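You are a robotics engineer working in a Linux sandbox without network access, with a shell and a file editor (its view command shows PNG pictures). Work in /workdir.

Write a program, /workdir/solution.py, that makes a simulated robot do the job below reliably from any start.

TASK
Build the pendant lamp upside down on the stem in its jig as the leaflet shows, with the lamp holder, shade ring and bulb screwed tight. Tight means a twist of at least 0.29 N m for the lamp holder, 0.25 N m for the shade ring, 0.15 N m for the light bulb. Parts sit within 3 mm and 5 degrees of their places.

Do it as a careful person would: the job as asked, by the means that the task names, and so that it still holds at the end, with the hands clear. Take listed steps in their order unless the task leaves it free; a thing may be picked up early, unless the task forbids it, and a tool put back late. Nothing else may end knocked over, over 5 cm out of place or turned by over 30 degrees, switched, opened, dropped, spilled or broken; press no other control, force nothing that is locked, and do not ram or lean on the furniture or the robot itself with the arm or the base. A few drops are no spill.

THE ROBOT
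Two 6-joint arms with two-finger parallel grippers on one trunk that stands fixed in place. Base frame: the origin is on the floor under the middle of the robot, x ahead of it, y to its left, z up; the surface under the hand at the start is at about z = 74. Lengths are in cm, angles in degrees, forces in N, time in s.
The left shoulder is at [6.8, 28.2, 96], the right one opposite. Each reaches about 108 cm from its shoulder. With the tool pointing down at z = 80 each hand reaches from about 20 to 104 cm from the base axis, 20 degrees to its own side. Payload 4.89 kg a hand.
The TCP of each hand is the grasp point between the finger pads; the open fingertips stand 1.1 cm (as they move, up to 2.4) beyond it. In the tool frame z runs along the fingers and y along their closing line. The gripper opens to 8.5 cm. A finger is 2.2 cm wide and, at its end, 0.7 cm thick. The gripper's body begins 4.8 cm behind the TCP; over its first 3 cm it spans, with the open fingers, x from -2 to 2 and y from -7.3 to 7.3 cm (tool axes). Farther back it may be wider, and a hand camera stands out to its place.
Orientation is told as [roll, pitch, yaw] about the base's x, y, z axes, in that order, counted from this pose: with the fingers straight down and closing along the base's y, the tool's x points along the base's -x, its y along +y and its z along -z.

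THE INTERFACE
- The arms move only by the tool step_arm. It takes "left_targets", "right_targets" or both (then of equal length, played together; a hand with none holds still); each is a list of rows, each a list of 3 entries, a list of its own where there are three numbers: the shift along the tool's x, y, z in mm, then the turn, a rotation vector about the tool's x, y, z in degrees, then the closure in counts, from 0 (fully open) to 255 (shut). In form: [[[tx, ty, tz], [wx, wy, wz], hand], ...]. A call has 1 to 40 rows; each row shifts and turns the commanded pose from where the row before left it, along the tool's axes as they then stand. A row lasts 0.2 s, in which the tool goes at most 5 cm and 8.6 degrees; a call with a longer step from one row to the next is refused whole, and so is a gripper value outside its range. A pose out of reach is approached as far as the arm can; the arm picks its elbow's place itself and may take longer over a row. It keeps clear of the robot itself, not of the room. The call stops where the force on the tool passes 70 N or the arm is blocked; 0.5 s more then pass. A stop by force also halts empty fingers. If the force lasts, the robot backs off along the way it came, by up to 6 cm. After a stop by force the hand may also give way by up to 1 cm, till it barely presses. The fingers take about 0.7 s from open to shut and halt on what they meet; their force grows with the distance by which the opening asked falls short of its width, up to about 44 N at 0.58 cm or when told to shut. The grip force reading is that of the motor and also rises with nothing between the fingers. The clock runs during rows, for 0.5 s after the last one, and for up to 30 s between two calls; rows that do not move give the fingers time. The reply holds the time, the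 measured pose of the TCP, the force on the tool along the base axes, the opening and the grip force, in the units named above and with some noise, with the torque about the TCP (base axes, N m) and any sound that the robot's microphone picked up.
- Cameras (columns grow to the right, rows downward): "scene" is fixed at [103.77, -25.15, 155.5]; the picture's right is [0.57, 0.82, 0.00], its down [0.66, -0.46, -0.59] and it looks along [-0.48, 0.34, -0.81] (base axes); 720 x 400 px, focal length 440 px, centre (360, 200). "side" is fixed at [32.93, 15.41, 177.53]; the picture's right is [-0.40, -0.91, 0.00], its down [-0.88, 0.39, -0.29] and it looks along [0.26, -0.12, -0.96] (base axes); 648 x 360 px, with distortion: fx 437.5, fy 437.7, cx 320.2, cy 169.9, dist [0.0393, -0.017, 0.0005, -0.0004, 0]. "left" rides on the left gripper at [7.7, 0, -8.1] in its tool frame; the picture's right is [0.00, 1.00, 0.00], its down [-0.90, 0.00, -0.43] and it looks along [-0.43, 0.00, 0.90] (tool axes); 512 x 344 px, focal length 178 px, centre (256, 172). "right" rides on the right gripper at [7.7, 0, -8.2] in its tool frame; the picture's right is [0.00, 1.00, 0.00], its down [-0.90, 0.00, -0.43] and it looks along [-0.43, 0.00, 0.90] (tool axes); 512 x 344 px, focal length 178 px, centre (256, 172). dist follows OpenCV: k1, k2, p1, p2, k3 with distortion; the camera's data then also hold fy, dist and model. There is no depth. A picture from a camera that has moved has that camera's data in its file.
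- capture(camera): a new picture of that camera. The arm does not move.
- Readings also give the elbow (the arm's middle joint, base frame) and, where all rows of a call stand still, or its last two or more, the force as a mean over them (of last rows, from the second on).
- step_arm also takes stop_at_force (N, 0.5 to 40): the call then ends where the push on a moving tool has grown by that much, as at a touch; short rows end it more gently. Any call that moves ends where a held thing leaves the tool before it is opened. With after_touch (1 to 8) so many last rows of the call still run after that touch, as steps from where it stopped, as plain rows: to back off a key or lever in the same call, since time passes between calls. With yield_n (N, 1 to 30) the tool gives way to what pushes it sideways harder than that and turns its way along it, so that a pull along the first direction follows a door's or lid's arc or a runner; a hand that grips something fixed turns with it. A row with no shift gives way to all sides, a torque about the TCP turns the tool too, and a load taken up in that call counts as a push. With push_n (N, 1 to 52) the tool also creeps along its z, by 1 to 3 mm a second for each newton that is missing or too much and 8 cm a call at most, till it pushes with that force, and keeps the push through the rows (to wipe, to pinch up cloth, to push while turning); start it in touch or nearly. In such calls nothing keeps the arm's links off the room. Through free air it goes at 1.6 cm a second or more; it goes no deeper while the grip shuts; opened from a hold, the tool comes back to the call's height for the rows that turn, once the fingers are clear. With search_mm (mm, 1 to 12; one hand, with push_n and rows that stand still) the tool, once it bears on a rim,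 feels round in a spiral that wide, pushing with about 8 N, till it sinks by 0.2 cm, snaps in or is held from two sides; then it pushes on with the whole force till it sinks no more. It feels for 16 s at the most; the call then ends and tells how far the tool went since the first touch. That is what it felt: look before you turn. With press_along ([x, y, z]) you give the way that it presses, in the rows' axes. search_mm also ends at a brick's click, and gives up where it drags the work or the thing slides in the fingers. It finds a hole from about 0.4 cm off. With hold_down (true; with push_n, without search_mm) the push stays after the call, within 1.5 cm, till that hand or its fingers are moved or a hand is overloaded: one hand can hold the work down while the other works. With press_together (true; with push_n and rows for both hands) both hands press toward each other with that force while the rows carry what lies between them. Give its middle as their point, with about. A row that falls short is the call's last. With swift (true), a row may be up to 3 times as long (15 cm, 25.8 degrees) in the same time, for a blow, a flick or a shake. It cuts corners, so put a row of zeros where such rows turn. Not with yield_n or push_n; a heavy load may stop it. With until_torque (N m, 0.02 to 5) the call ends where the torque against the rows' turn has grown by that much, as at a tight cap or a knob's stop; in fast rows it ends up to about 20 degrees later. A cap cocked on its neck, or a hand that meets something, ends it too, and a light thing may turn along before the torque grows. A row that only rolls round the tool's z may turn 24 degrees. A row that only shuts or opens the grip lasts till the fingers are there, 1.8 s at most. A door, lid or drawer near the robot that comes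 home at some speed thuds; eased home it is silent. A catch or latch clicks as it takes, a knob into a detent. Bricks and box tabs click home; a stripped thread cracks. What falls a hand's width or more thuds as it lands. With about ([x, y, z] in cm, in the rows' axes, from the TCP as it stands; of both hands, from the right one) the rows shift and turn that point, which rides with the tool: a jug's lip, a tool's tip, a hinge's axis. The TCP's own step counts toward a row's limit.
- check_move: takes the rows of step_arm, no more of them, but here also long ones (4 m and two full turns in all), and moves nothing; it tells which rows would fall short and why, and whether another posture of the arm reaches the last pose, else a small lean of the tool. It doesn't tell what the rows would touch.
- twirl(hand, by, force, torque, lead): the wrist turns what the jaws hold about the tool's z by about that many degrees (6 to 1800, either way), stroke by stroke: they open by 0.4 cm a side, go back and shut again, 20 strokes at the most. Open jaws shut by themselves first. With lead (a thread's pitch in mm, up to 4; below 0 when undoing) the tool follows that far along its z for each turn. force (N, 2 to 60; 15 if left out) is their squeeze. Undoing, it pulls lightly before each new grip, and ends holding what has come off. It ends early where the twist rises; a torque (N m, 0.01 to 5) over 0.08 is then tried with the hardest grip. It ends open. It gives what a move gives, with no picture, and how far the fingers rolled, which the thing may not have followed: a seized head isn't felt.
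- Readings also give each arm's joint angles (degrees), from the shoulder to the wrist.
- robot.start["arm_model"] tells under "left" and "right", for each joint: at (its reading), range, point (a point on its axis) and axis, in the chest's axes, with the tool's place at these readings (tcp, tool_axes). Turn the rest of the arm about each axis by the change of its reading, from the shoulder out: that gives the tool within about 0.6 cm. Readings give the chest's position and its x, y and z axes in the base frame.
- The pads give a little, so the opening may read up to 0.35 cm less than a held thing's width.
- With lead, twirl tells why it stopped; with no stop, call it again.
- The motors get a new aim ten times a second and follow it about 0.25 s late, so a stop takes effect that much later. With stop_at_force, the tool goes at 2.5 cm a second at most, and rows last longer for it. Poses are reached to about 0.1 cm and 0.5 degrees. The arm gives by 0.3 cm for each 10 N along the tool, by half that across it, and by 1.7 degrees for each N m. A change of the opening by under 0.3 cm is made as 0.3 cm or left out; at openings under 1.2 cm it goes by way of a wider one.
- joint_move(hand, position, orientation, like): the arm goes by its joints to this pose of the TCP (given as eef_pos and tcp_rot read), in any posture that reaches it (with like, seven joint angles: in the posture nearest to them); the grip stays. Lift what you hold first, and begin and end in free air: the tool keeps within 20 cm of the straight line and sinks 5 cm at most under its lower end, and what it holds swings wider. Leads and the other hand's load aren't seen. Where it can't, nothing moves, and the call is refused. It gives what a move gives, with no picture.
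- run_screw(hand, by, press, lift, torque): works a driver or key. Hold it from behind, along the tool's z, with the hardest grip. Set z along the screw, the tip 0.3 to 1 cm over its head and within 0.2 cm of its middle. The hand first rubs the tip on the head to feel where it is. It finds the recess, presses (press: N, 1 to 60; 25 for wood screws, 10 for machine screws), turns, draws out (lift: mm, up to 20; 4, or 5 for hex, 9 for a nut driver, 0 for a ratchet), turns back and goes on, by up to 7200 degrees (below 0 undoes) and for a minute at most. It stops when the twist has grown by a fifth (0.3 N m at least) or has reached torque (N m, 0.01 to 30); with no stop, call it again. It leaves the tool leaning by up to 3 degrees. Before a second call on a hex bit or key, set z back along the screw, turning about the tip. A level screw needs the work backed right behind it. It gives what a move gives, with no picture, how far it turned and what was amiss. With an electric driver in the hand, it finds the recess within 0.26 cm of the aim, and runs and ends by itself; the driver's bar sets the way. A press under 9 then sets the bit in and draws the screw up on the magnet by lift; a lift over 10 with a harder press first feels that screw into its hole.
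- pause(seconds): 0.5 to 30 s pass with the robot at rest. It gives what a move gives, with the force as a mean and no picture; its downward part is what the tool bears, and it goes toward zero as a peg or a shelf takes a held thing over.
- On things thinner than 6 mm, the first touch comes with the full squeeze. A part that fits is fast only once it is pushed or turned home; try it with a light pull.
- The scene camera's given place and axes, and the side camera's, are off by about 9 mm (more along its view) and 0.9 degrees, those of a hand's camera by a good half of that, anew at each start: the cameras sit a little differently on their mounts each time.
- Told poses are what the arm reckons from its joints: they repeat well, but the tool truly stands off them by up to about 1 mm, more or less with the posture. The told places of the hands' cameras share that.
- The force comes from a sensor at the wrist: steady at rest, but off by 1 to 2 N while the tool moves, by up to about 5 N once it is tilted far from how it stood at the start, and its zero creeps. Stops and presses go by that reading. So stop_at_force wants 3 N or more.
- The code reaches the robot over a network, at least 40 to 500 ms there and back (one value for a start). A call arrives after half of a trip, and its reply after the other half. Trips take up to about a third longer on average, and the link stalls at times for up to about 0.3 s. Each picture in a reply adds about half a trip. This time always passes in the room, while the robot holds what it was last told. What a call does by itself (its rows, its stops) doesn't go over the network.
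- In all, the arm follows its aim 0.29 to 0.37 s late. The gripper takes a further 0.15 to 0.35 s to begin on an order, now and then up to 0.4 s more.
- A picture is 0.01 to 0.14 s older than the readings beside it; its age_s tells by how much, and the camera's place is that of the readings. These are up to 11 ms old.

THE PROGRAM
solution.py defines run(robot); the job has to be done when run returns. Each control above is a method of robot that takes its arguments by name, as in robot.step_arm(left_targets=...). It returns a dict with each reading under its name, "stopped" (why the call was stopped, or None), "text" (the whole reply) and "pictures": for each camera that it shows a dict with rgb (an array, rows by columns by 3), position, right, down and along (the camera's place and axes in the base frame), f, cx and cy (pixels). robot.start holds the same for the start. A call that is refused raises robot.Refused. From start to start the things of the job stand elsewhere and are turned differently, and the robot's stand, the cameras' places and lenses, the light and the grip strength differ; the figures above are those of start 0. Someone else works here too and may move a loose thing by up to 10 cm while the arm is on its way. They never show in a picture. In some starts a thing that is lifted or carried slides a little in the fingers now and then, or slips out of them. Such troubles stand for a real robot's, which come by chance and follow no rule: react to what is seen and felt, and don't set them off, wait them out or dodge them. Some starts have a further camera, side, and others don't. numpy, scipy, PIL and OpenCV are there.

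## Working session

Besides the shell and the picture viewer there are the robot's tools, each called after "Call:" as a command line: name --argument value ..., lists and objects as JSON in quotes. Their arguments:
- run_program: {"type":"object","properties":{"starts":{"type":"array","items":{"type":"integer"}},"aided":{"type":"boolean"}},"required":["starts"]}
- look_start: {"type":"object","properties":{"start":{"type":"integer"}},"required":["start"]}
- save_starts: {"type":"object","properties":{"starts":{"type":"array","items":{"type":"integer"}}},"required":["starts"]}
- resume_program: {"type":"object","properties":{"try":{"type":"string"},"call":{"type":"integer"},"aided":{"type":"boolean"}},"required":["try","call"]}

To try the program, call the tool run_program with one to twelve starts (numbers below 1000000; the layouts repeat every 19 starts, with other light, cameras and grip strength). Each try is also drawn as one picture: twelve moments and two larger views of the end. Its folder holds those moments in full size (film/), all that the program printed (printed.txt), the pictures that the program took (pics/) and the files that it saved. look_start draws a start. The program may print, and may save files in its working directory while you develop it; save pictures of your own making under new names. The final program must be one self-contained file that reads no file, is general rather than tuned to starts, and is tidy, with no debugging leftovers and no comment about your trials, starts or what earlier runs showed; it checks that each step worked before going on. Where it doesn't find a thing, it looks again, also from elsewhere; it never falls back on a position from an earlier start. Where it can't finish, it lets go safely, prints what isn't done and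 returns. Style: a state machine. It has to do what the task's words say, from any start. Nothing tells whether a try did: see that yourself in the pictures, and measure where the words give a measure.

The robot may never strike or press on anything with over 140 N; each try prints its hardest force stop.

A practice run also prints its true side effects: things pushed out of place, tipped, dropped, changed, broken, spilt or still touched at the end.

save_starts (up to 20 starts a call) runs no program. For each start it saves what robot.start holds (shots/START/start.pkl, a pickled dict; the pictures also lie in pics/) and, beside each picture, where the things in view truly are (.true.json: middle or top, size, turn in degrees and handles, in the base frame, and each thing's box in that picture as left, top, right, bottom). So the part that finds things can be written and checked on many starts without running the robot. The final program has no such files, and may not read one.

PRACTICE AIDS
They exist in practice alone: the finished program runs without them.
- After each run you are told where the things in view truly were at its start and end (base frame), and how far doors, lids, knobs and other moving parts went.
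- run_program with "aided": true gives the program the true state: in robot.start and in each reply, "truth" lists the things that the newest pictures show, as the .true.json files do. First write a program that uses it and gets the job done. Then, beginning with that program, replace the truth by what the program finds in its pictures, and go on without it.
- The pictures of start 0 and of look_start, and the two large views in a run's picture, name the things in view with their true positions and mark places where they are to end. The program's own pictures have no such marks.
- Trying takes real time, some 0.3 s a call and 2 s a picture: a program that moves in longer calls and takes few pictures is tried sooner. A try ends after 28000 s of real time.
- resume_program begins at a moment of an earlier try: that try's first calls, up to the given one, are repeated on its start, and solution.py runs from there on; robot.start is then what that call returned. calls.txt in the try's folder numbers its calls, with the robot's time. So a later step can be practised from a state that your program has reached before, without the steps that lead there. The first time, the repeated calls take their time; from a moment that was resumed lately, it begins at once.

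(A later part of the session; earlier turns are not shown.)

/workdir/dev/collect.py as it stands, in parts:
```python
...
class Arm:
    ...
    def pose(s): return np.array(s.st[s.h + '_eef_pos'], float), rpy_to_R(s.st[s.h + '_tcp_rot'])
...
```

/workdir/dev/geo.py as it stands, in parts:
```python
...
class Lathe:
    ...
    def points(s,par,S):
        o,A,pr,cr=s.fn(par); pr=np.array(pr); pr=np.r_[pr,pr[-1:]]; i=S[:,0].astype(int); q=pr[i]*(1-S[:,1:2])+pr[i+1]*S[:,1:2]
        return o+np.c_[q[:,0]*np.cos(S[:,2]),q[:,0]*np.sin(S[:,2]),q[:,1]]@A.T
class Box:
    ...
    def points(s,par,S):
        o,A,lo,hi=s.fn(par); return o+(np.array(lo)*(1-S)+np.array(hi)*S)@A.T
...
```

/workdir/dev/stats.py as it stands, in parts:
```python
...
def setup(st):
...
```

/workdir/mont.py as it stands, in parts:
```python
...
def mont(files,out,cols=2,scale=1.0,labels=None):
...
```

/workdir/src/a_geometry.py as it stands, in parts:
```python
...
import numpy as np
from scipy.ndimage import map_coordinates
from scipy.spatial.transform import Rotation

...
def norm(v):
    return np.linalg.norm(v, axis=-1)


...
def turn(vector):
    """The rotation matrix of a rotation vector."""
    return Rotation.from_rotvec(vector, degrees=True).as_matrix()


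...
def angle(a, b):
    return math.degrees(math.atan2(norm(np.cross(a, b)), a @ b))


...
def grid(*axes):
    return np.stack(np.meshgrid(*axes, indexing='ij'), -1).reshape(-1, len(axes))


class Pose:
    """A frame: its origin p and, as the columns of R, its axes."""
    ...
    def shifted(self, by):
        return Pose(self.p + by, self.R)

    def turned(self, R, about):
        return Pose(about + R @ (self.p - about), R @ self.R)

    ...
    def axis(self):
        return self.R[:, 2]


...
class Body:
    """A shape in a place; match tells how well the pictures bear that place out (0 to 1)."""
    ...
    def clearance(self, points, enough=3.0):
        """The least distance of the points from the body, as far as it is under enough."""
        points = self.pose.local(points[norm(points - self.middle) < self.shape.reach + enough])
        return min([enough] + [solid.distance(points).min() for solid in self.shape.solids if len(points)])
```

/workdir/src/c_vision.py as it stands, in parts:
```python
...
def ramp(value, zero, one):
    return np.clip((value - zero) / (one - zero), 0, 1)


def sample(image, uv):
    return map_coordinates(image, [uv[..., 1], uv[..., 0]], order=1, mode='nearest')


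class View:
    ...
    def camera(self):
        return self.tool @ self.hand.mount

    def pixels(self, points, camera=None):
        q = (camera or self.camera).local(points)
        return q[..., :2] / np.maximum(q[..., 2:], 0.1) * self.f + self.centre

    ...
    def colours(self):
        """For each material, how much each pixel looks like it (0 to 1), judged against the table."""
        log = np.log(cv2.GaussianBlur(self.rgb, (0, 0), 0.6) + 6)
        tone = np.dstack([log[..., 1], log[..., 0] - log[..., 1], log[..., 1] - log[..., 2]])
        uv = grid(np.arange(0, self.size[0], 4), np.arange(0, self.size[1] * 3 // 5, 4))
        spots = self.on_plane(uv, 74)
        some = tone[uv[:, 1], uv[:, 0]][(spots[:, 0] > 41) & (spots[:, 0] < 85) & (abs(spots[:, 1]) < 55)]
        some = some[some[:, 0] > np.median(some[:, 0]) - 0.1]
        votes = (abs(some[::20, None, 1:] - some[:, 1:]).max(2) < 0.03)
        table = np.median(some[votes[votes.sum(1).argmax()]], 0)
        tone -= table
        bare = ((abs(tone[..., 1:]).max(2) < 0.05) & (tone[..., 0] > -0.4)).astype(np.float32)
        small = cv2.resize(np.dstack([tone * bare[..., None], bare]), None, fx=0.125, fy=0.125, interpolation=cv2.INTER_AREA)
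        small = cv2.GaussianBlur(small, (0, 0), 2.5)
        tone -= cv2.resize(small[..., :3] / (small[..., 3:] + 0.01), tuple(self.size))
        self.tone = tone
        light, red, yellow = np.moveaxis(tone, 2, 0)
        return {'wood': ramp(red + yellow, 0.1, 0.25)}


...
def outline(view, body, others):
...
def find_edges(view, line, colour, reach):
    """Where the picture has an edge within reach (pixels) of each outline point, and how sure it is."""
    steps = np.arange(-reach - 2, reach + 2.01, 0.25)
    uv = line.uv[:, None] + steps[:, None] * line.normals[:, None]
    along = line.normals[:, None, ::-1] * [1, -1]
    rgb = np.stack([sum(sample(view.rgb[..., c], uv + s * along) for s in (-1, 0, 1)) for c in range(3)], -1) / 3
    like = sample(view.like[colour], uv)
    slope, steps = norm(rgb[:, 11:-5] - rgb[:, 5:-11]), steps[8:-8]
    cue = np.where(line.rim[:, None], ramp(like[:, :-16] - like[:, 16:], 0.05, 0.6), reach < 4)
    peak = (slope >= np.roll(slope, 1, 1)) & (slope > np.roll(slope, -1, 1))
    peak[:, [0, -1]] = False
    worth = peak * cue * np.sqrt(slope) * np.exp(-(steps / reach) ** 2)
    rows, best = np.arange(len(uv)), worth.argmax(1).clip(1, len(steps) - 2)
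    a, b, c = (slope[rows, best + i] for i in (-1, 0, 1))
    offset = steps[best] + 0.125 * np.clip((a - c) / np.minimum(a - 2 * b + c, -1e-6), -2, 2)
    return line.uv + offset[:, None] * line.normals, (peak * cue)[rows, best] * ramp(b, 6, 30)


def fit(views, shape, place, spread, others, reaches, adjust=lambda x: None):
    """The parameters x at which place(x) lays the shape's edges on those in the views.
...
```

View /workdir/v/a.png

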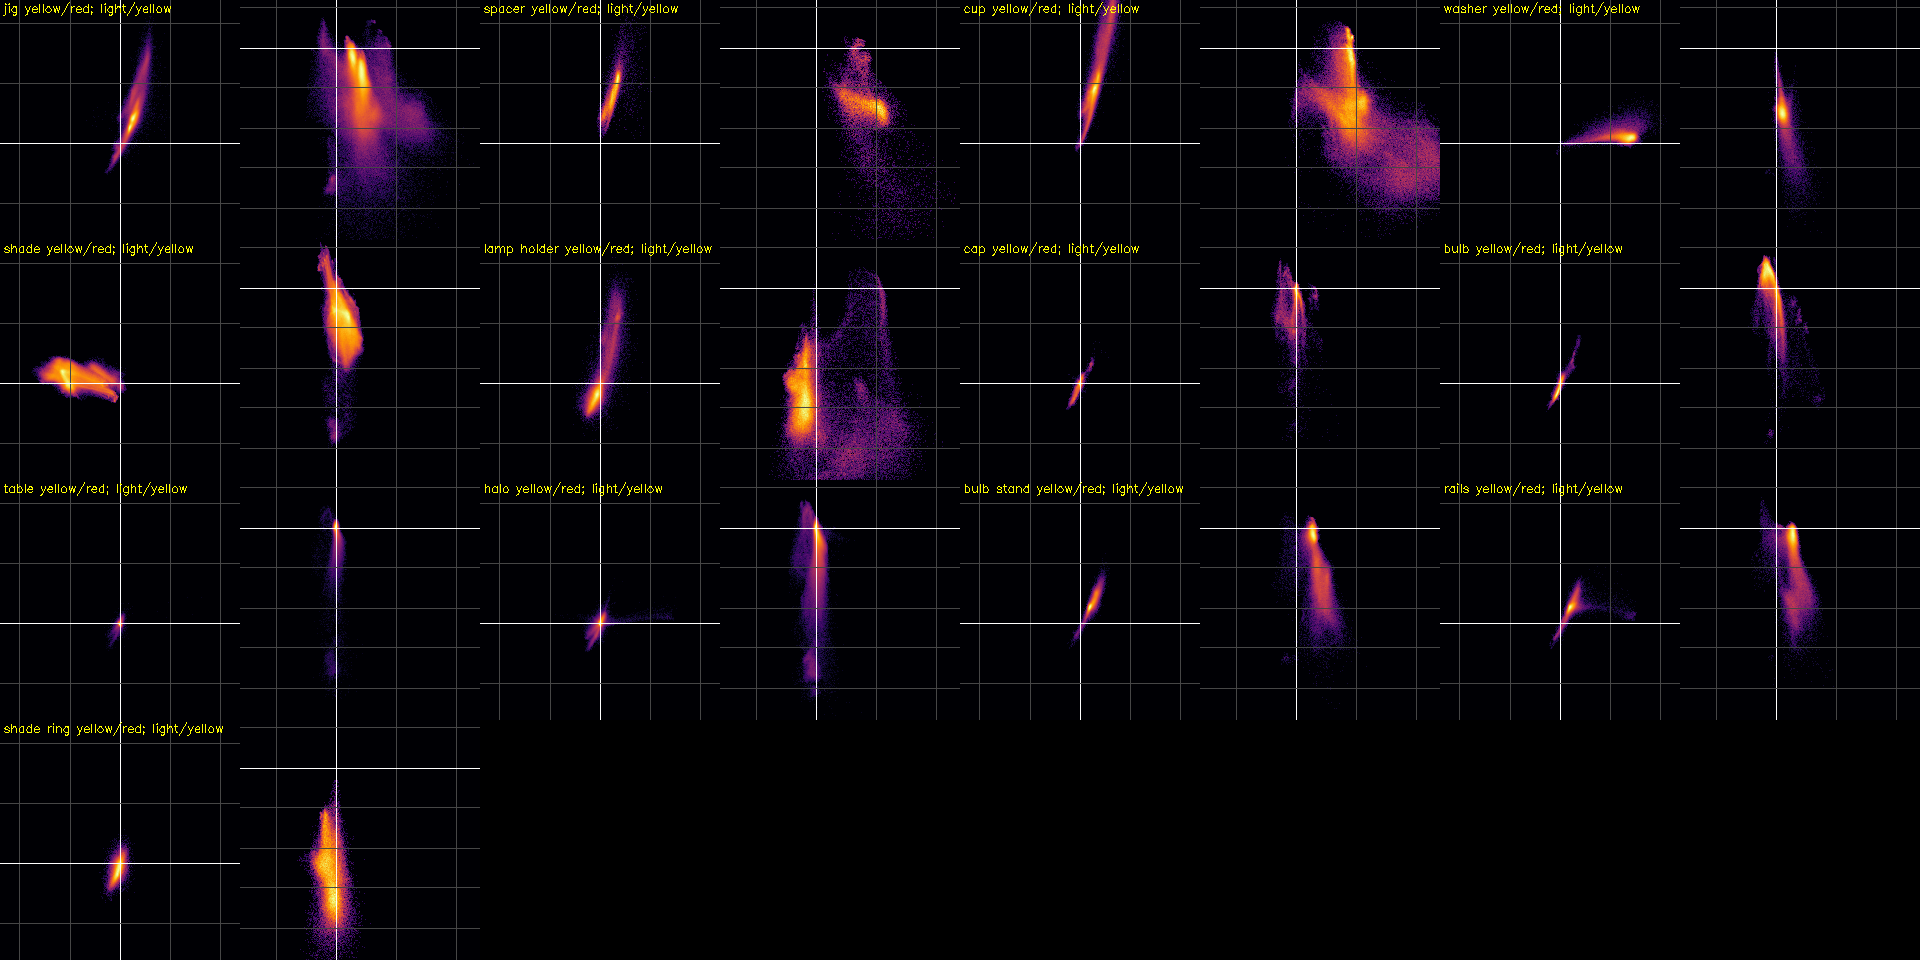

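```bash
cd /workdir && python3 - <<'E'
s=open('src/c_vision.py').read()
s=s.replace('''    return map_coordinates(image, [uv[..., 1], uv[..., 0]], order=1, mode='nearest')''','''    return cv2.remap(image, uv.astype(np.float32), None, cv2.INTER_LINEAR, borderMode=cv2.BORDER_REPLICATE)''')
s=s.replace('''        return {'wood': ramp(red + yellow, 0.1, 0.25)}''','''        return {'wood': ramp(red + yellow, 0.08, 0.22) * ramp(red, 0.4, 0.3),
                'brass': ramp(yellow - 1.5 * red, 0.03, 0.15) * ramp(yellow, 0.06, 0.18) * ramp(red, -0.06, 0),
                'red': ramp(red, 0.2, 0.45),
                'green': ramp(red, -0.03, -0.15) * ramp(light, -1.6, -1.1),
                'black': ramp(light, -0.3, -1.1) * ramp(yellow, 0.16, 0.06) * ramp(abs(red), 0.25, 0.13),
                'white': ramp(red + yellow, -0.02, -0.09) * ramp(red, -0.16, -0.1) * ramp(light, -1.3, -0.8),
                'table': ramp(abs(red) + abs(yellow), 0.1, 0.05) * ramp(light, -0.6, -0.3)}''')
s=s.replace('''np.stack([sum(sample(view.rgb[..., c], uv + s * along) for s in (-1, 0, 1)) for c in range(3)], -1) / 3''','''sum(sample(view.rgb, uv + s * along) for s in (-1, 0, 1)) / 3''')
open('src/c_vision.py','w').write(s)
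s=open('src/a_geometry.py').read().replace("from scipy.ndimage import map_coordinates\n",""); open('src/a_geometry.py','w').write(s)
E
cat > dev/like.py <<'E'
from stats import *
ims=[]
for st in range(19,38,2):
    H,V,B=setup(st); 
    for v in (V[2],[v for v in V if v.tag=='light bulb'][0]):
        L=v.like; col={'wood':(40,90,140),'brass':(0,220,255),'red':(0,0,255),'green':(0,200,0),'black':(255,0,120),'white':(255,255,255)}
        im=sum(L[k][...,None]*np.array(c) for k,c in col.items()).clip(0,255).astype(np.uint8)
        ims.append(np.vstack([v.rgb[:230,:,::-1].astype(np.uint8),im[:230]]))
mont(ims,'v/a.png',5,.78)
E
python3 dev/like.py
```

```text
(no output)
```

View /workdir/v/a.png

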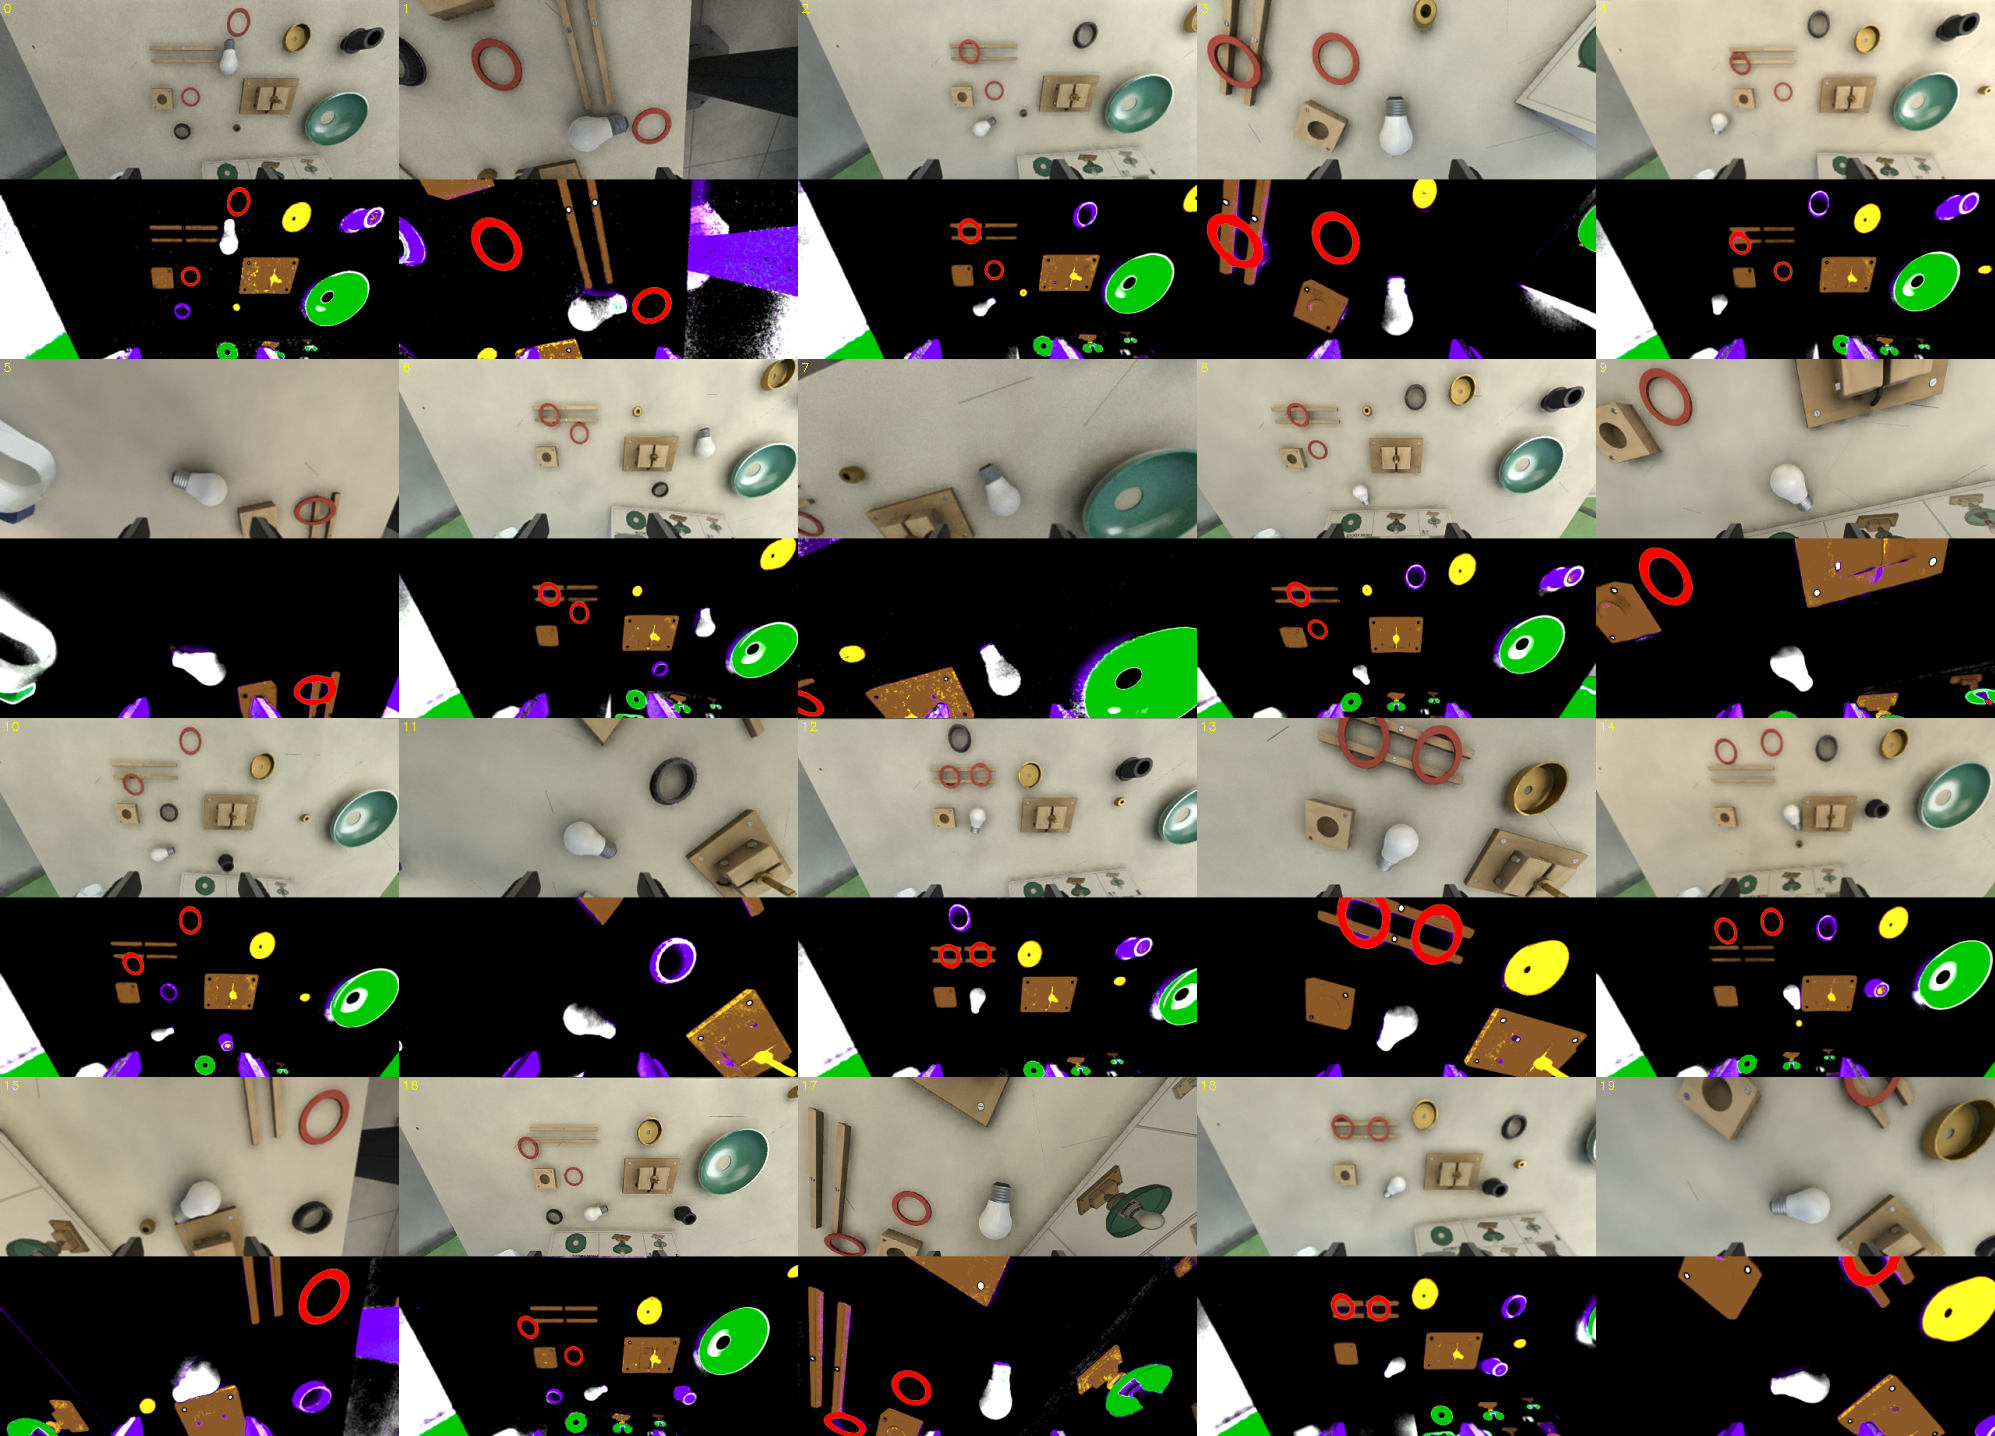

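```bash
cd /workdir && python3 - <<'E'
s=open('src/c_vision.py').read()
s=s.replace("""'white': ramp(red + yellow, -0.02, -0.09) * ramp(red, -0.16, -0.1)""","""'white': ramp(red + yellow - 0.35 * ramp(light, 0, 1), -0.03, -0.1) * ramp(red, -0.16, -0.1)""")
s+='''
def contrast(views, body, others, shifts):
    """How well the body's rim, moved by each of the shifts, parts its colour from the background."""
    total, count = np.zeros(len(shifts)), 0
    for view in views:
        line = outline(view, body, others)
        if line.rim.any():
            uv = view.pixels(body.pose(line.points[line.rim]) + shifts[:, None])
            step = line.normals[line.rim] * max(1.3, 0.22 * view.f / norm(body.middle - view.camera.p))
            like = view.like[body.shape.colour]
            total += (sample(like, uv - step) - sample(like, uv + step)).sum(1)
            count += line.rim.sum()
    return total / (count + 8)


def settle(views, body, others, slack=(0.5, 0.5, 0.5), lean=8.0, spin=1e-3, reaches=(4, 3, 2, 1.5, 1.5)):
    """The body where the views show it, starting from a place that is about right."""
    def place(x):
        return body.pose.turned(turn(body.pose.R @ x[3:]), body.middle).shifted(x[:3])

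    x, match = fit(views, body.shape, place, [*slack, lean, lean, spin], others, reaches)
    found = Body(body.shape, place(x))
    found.match = math.sqrt(match * max(0, contrast(views, found, others, np.zeros((1, 3)))[0]))
    return found


def candidates(views, shape, attitudes, spots, heights, others, tile=6.0, count=4):
    """The likeliest places of the shape in the tiles round the spots, lying in one of the attitudes."""
    across = np.arange(-tile / 2, tile / 2 + 0.01, 0.3)
    shifts, found = grid(across, across, heights), []
    for spot in spots:
        best = []
        for R in attitudes:
            low = (shape.skin @ R[2]).min()
            body = Body(shape, Pose(spot - (R @ shape.middle) * [1, 1, 0] - low * Z, R))
            worth = contrast(views, body, others, shifts)
            best.append(Body(shape, body.pose.shifted(shifts[worth.argmax()]), worth.max()))
        found += best
    kept = []
    for body in sorted(found, key=lambda b: -b.match):
        twin = any(norm(body.middle - k.middle) < 1.5 and angle(body.pose.axis, k.pose.axis) < 50 for k in kept)
        if len(kept) < count and body.match > 0.15 and not twin:
            kept.append(body)
    return kept


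def coloured_spots(views, shape, low, high, table, tile=6.0):
    """The middles of those tiles of the table round which the views show the shape's colour."""
    spots = grid(*(np.arange(a + tile / 2, b + tile / 2, tile) for a, b in zip(low, high)), [table])
    half = tile / 2 + 0.7 * shape.reach
    patch = grid(*[np.arange(-half, half, 0.3)] * 2, [shape.height / 3])
    area = np.zeros(len(spots))
    for view in views:
        uv = view.pixels(spots[:, None] + patch)
        inside = ((uv > 0) & (uv < view.size - 1)).all(2)
        area = np.maximum(area, (sample(view.like[shape.colour], uv) * inside).sum(1) * 0.09)
    return spots[area > 0.35 * shape.reach ** 2]

'''
open('src/c_vision.py','w').write(s)
E
cat > dev/det1.py <<'E'
from stats import *
import time
def att(s):
    if s is BULB: return [turn(Z*a)@turn(Y*79.7) for a in range(0,360,24)]
    return [np.eye(3)]
def one(st):
    H,V,B=setup(st); S=[v for v in V if v.tag=='survey']; known=[]; out=[]; t0=time.time()
    for s in (JIG,STAND,RAILS,SHADE,HOLDER,RING,CUP,SPACER,WASHER,WASHER,BULB):
        spots=coloured_spots(S,s,(40,-56),(82,56),74)
        c=candidates(S,s,att(s),spots,[0,.7] if s is WASHER else [0],known)
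        c=[b for b in c if all(k.clearance(b.skin)>-.3 and norm(k.middle-b.middle)>2 for k in known)]
        wood=s.colour=='wood'
        f=sorted([settle(S,b,known,lean=.01 if wood else 8,spin=3 if wood else 1e-3) for b in c],key=lambda b:-b.match)
        b=f[0]; known.append(b); t=min([t for t in B if t.shape is s],key=lambda t:norm(t.middle-b.middle))
        alt=[x.match for x in f[1:] if norm(x.middle-b.middle)>2 and s is not WASHER]
        e=b.middle-t.middle; az=math.degrees(math.atan2(b.pose.axis[1],b.pose.axis[0]))
        out.append('%-11s n%2d c%.2f m%.2f alt%.2f err %s tilt %.1f'%(s.name,len(spots),c[0].match,b.match,max(alt+[0]),e.round(2),angle(b.pose.axis,Z))+(' true %s az %.0f/%s'%(t.t['tilt'],az,t.t['yaw']) if s in(BULB,WASHER) else ''))
    return st,time.time()-t0,out
if __name__=='__main__':
    from multiprocessing import Pool
    R=Pool(2).map(one,range(19,38)); print([round(r[1]) for r in R])
    for k in range(11):
        for st,_,o in R: print(st,o[k])
E
export OMP_NUM_THREADS=1 OPENBLAS_NUM_THREADS=1; time python3 dev/det1.py
```

```text
multiprocessing.pool.RemoteTraceback: 
"""
Traceback (most recent call last):
  File "/workdir/dev/det1.py", line 13, in one
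    f=sorted([settle(S,b,known,lean=.01 if wood else 8,spin=3 if wood else 1e-3) for b in c],key=lambda b:-b.match)
              ~~~~~~^^^^^^^^^^^^^^^^^^^^^^^^^^^^^^^^^^^^^^^^^^^^^^^^^^^^^^^^^^^^
  File "/workdir/src/c_vision.py", line 163, in settle
    x, match = fit(views, body.shape, place, [*slack, lean, lean, spin], others, reaches)
               ~~~^^^^^^^^^^^^^^^^^^^^^^^^^^^^^^^^^^^^^^^^^^^^^^^^^^^^^^^^^^^^^^^^^^^^^^^
  File "/workdir/src/c_vision.py", line 123, in fit
    found = [find_edges(view, line, shape.colour, reach) for view, line in zip(views, lines)]
             ~~~~~~~~~~^^^^^^^^^^^^^^^^^^^^^^^^^^^^^^^^^
  File "/workdir/src/c_vision.py", line 100, in find_edges
    rgb = sum(sample(view.rgb, uv + s * along) for s in (-1, 0, 1)) / 3
          ~~~^^^^^^^^^^^^^^^^^^^^^^^^^^^^^^^^^^^^^^^^^^^^^^^^^^^^^^
  File "/workdir/src/c_vision.py", line 100, in <genexpr>
    rgb = sum(sample(view.rgb, uv + s * along) for s in (-1, 0, 1)) / 3
              ~~~~~~^^^^^^^^^^^^^^^^^^^^^^^^^^
  File "/workdir/src/c_vision.py", line 12, in sample
    return cv2.remap(image, uv.astype(np.float32), None, cv2.INTER_LINEAR, borderMode=cv2.BORDER_REPLICATE)
           ~~~~~~~~~^^^^^^^^^^^^^^^^^^^^^^^^^^^^^^^^^^^^^^^^^^^^^^^^^^^^^^^^^^^^^^^^^^^^^^^^^^^^^^^^^^^^^^^
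cv2.error: OpenCV(4.12.0) /io/opencv/modules/imgproc/src/imgwarp.cpp:1703: error: (-215:Assertion failed) !_map1.empty() in function 'remap'

"""

The above exception was the direct cause of the following exception:

Traceback (most recent call last):
  File "/workdir/dev/det1.py", line 21, in <module>
    R=Pool(2).map(one,range(19,38)); print([round(r[1]) for r in R])
cv2.error: OpenCV(4.12.0) /io/opencv/modules/imgproc/src/imgwarp.cpp:1703: error: (-215:Assertion failed) !_map1.empty() in function 'remap'


real	0m14.025s
user	0m25.738s
sys	0m0.706s
```

```bash
cd /workdir && python3 - <<'E'
s=open('src/c_vision.py').read()
s=s.replace('''    return cv2.remap(image, uv.astype''','''    if not uv.size:
        return np.zeros(uv.shape[:2] + image.shape[2:])
    return cv2.remap(image, uv.astype''')
open('src/c_vision.py','w').write(s)
E
export OMP_NUM_THREADS=1 OPENBLAS_NUM_THREADS=1; time python3 dev/det1.py
```

```text
multiprocessing.pool.RemoteTraceback: 
"""
Traceback (most recent call last):
  File "/workdir/dev/det1.py", line 14, in one
    b=f[0]; known.append(b); t=min([t for t in B if t.shape is s],key=lambda t:norm(t.middle-b.middle))
      ~^^^
IndexError: list index out of range
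"""

The above exception was the direct cause of the following exception:

Traceback (most recent call last):
  File "/workdir/dev/det1.py", line 21, in <module>
    R=Pool(2).map(one,range(19,38)); print([round(r[1]) for r in R])
IndexError: list index out of range

real	1m24.704s
user	2m33.211s
sys	0m1.718s
```

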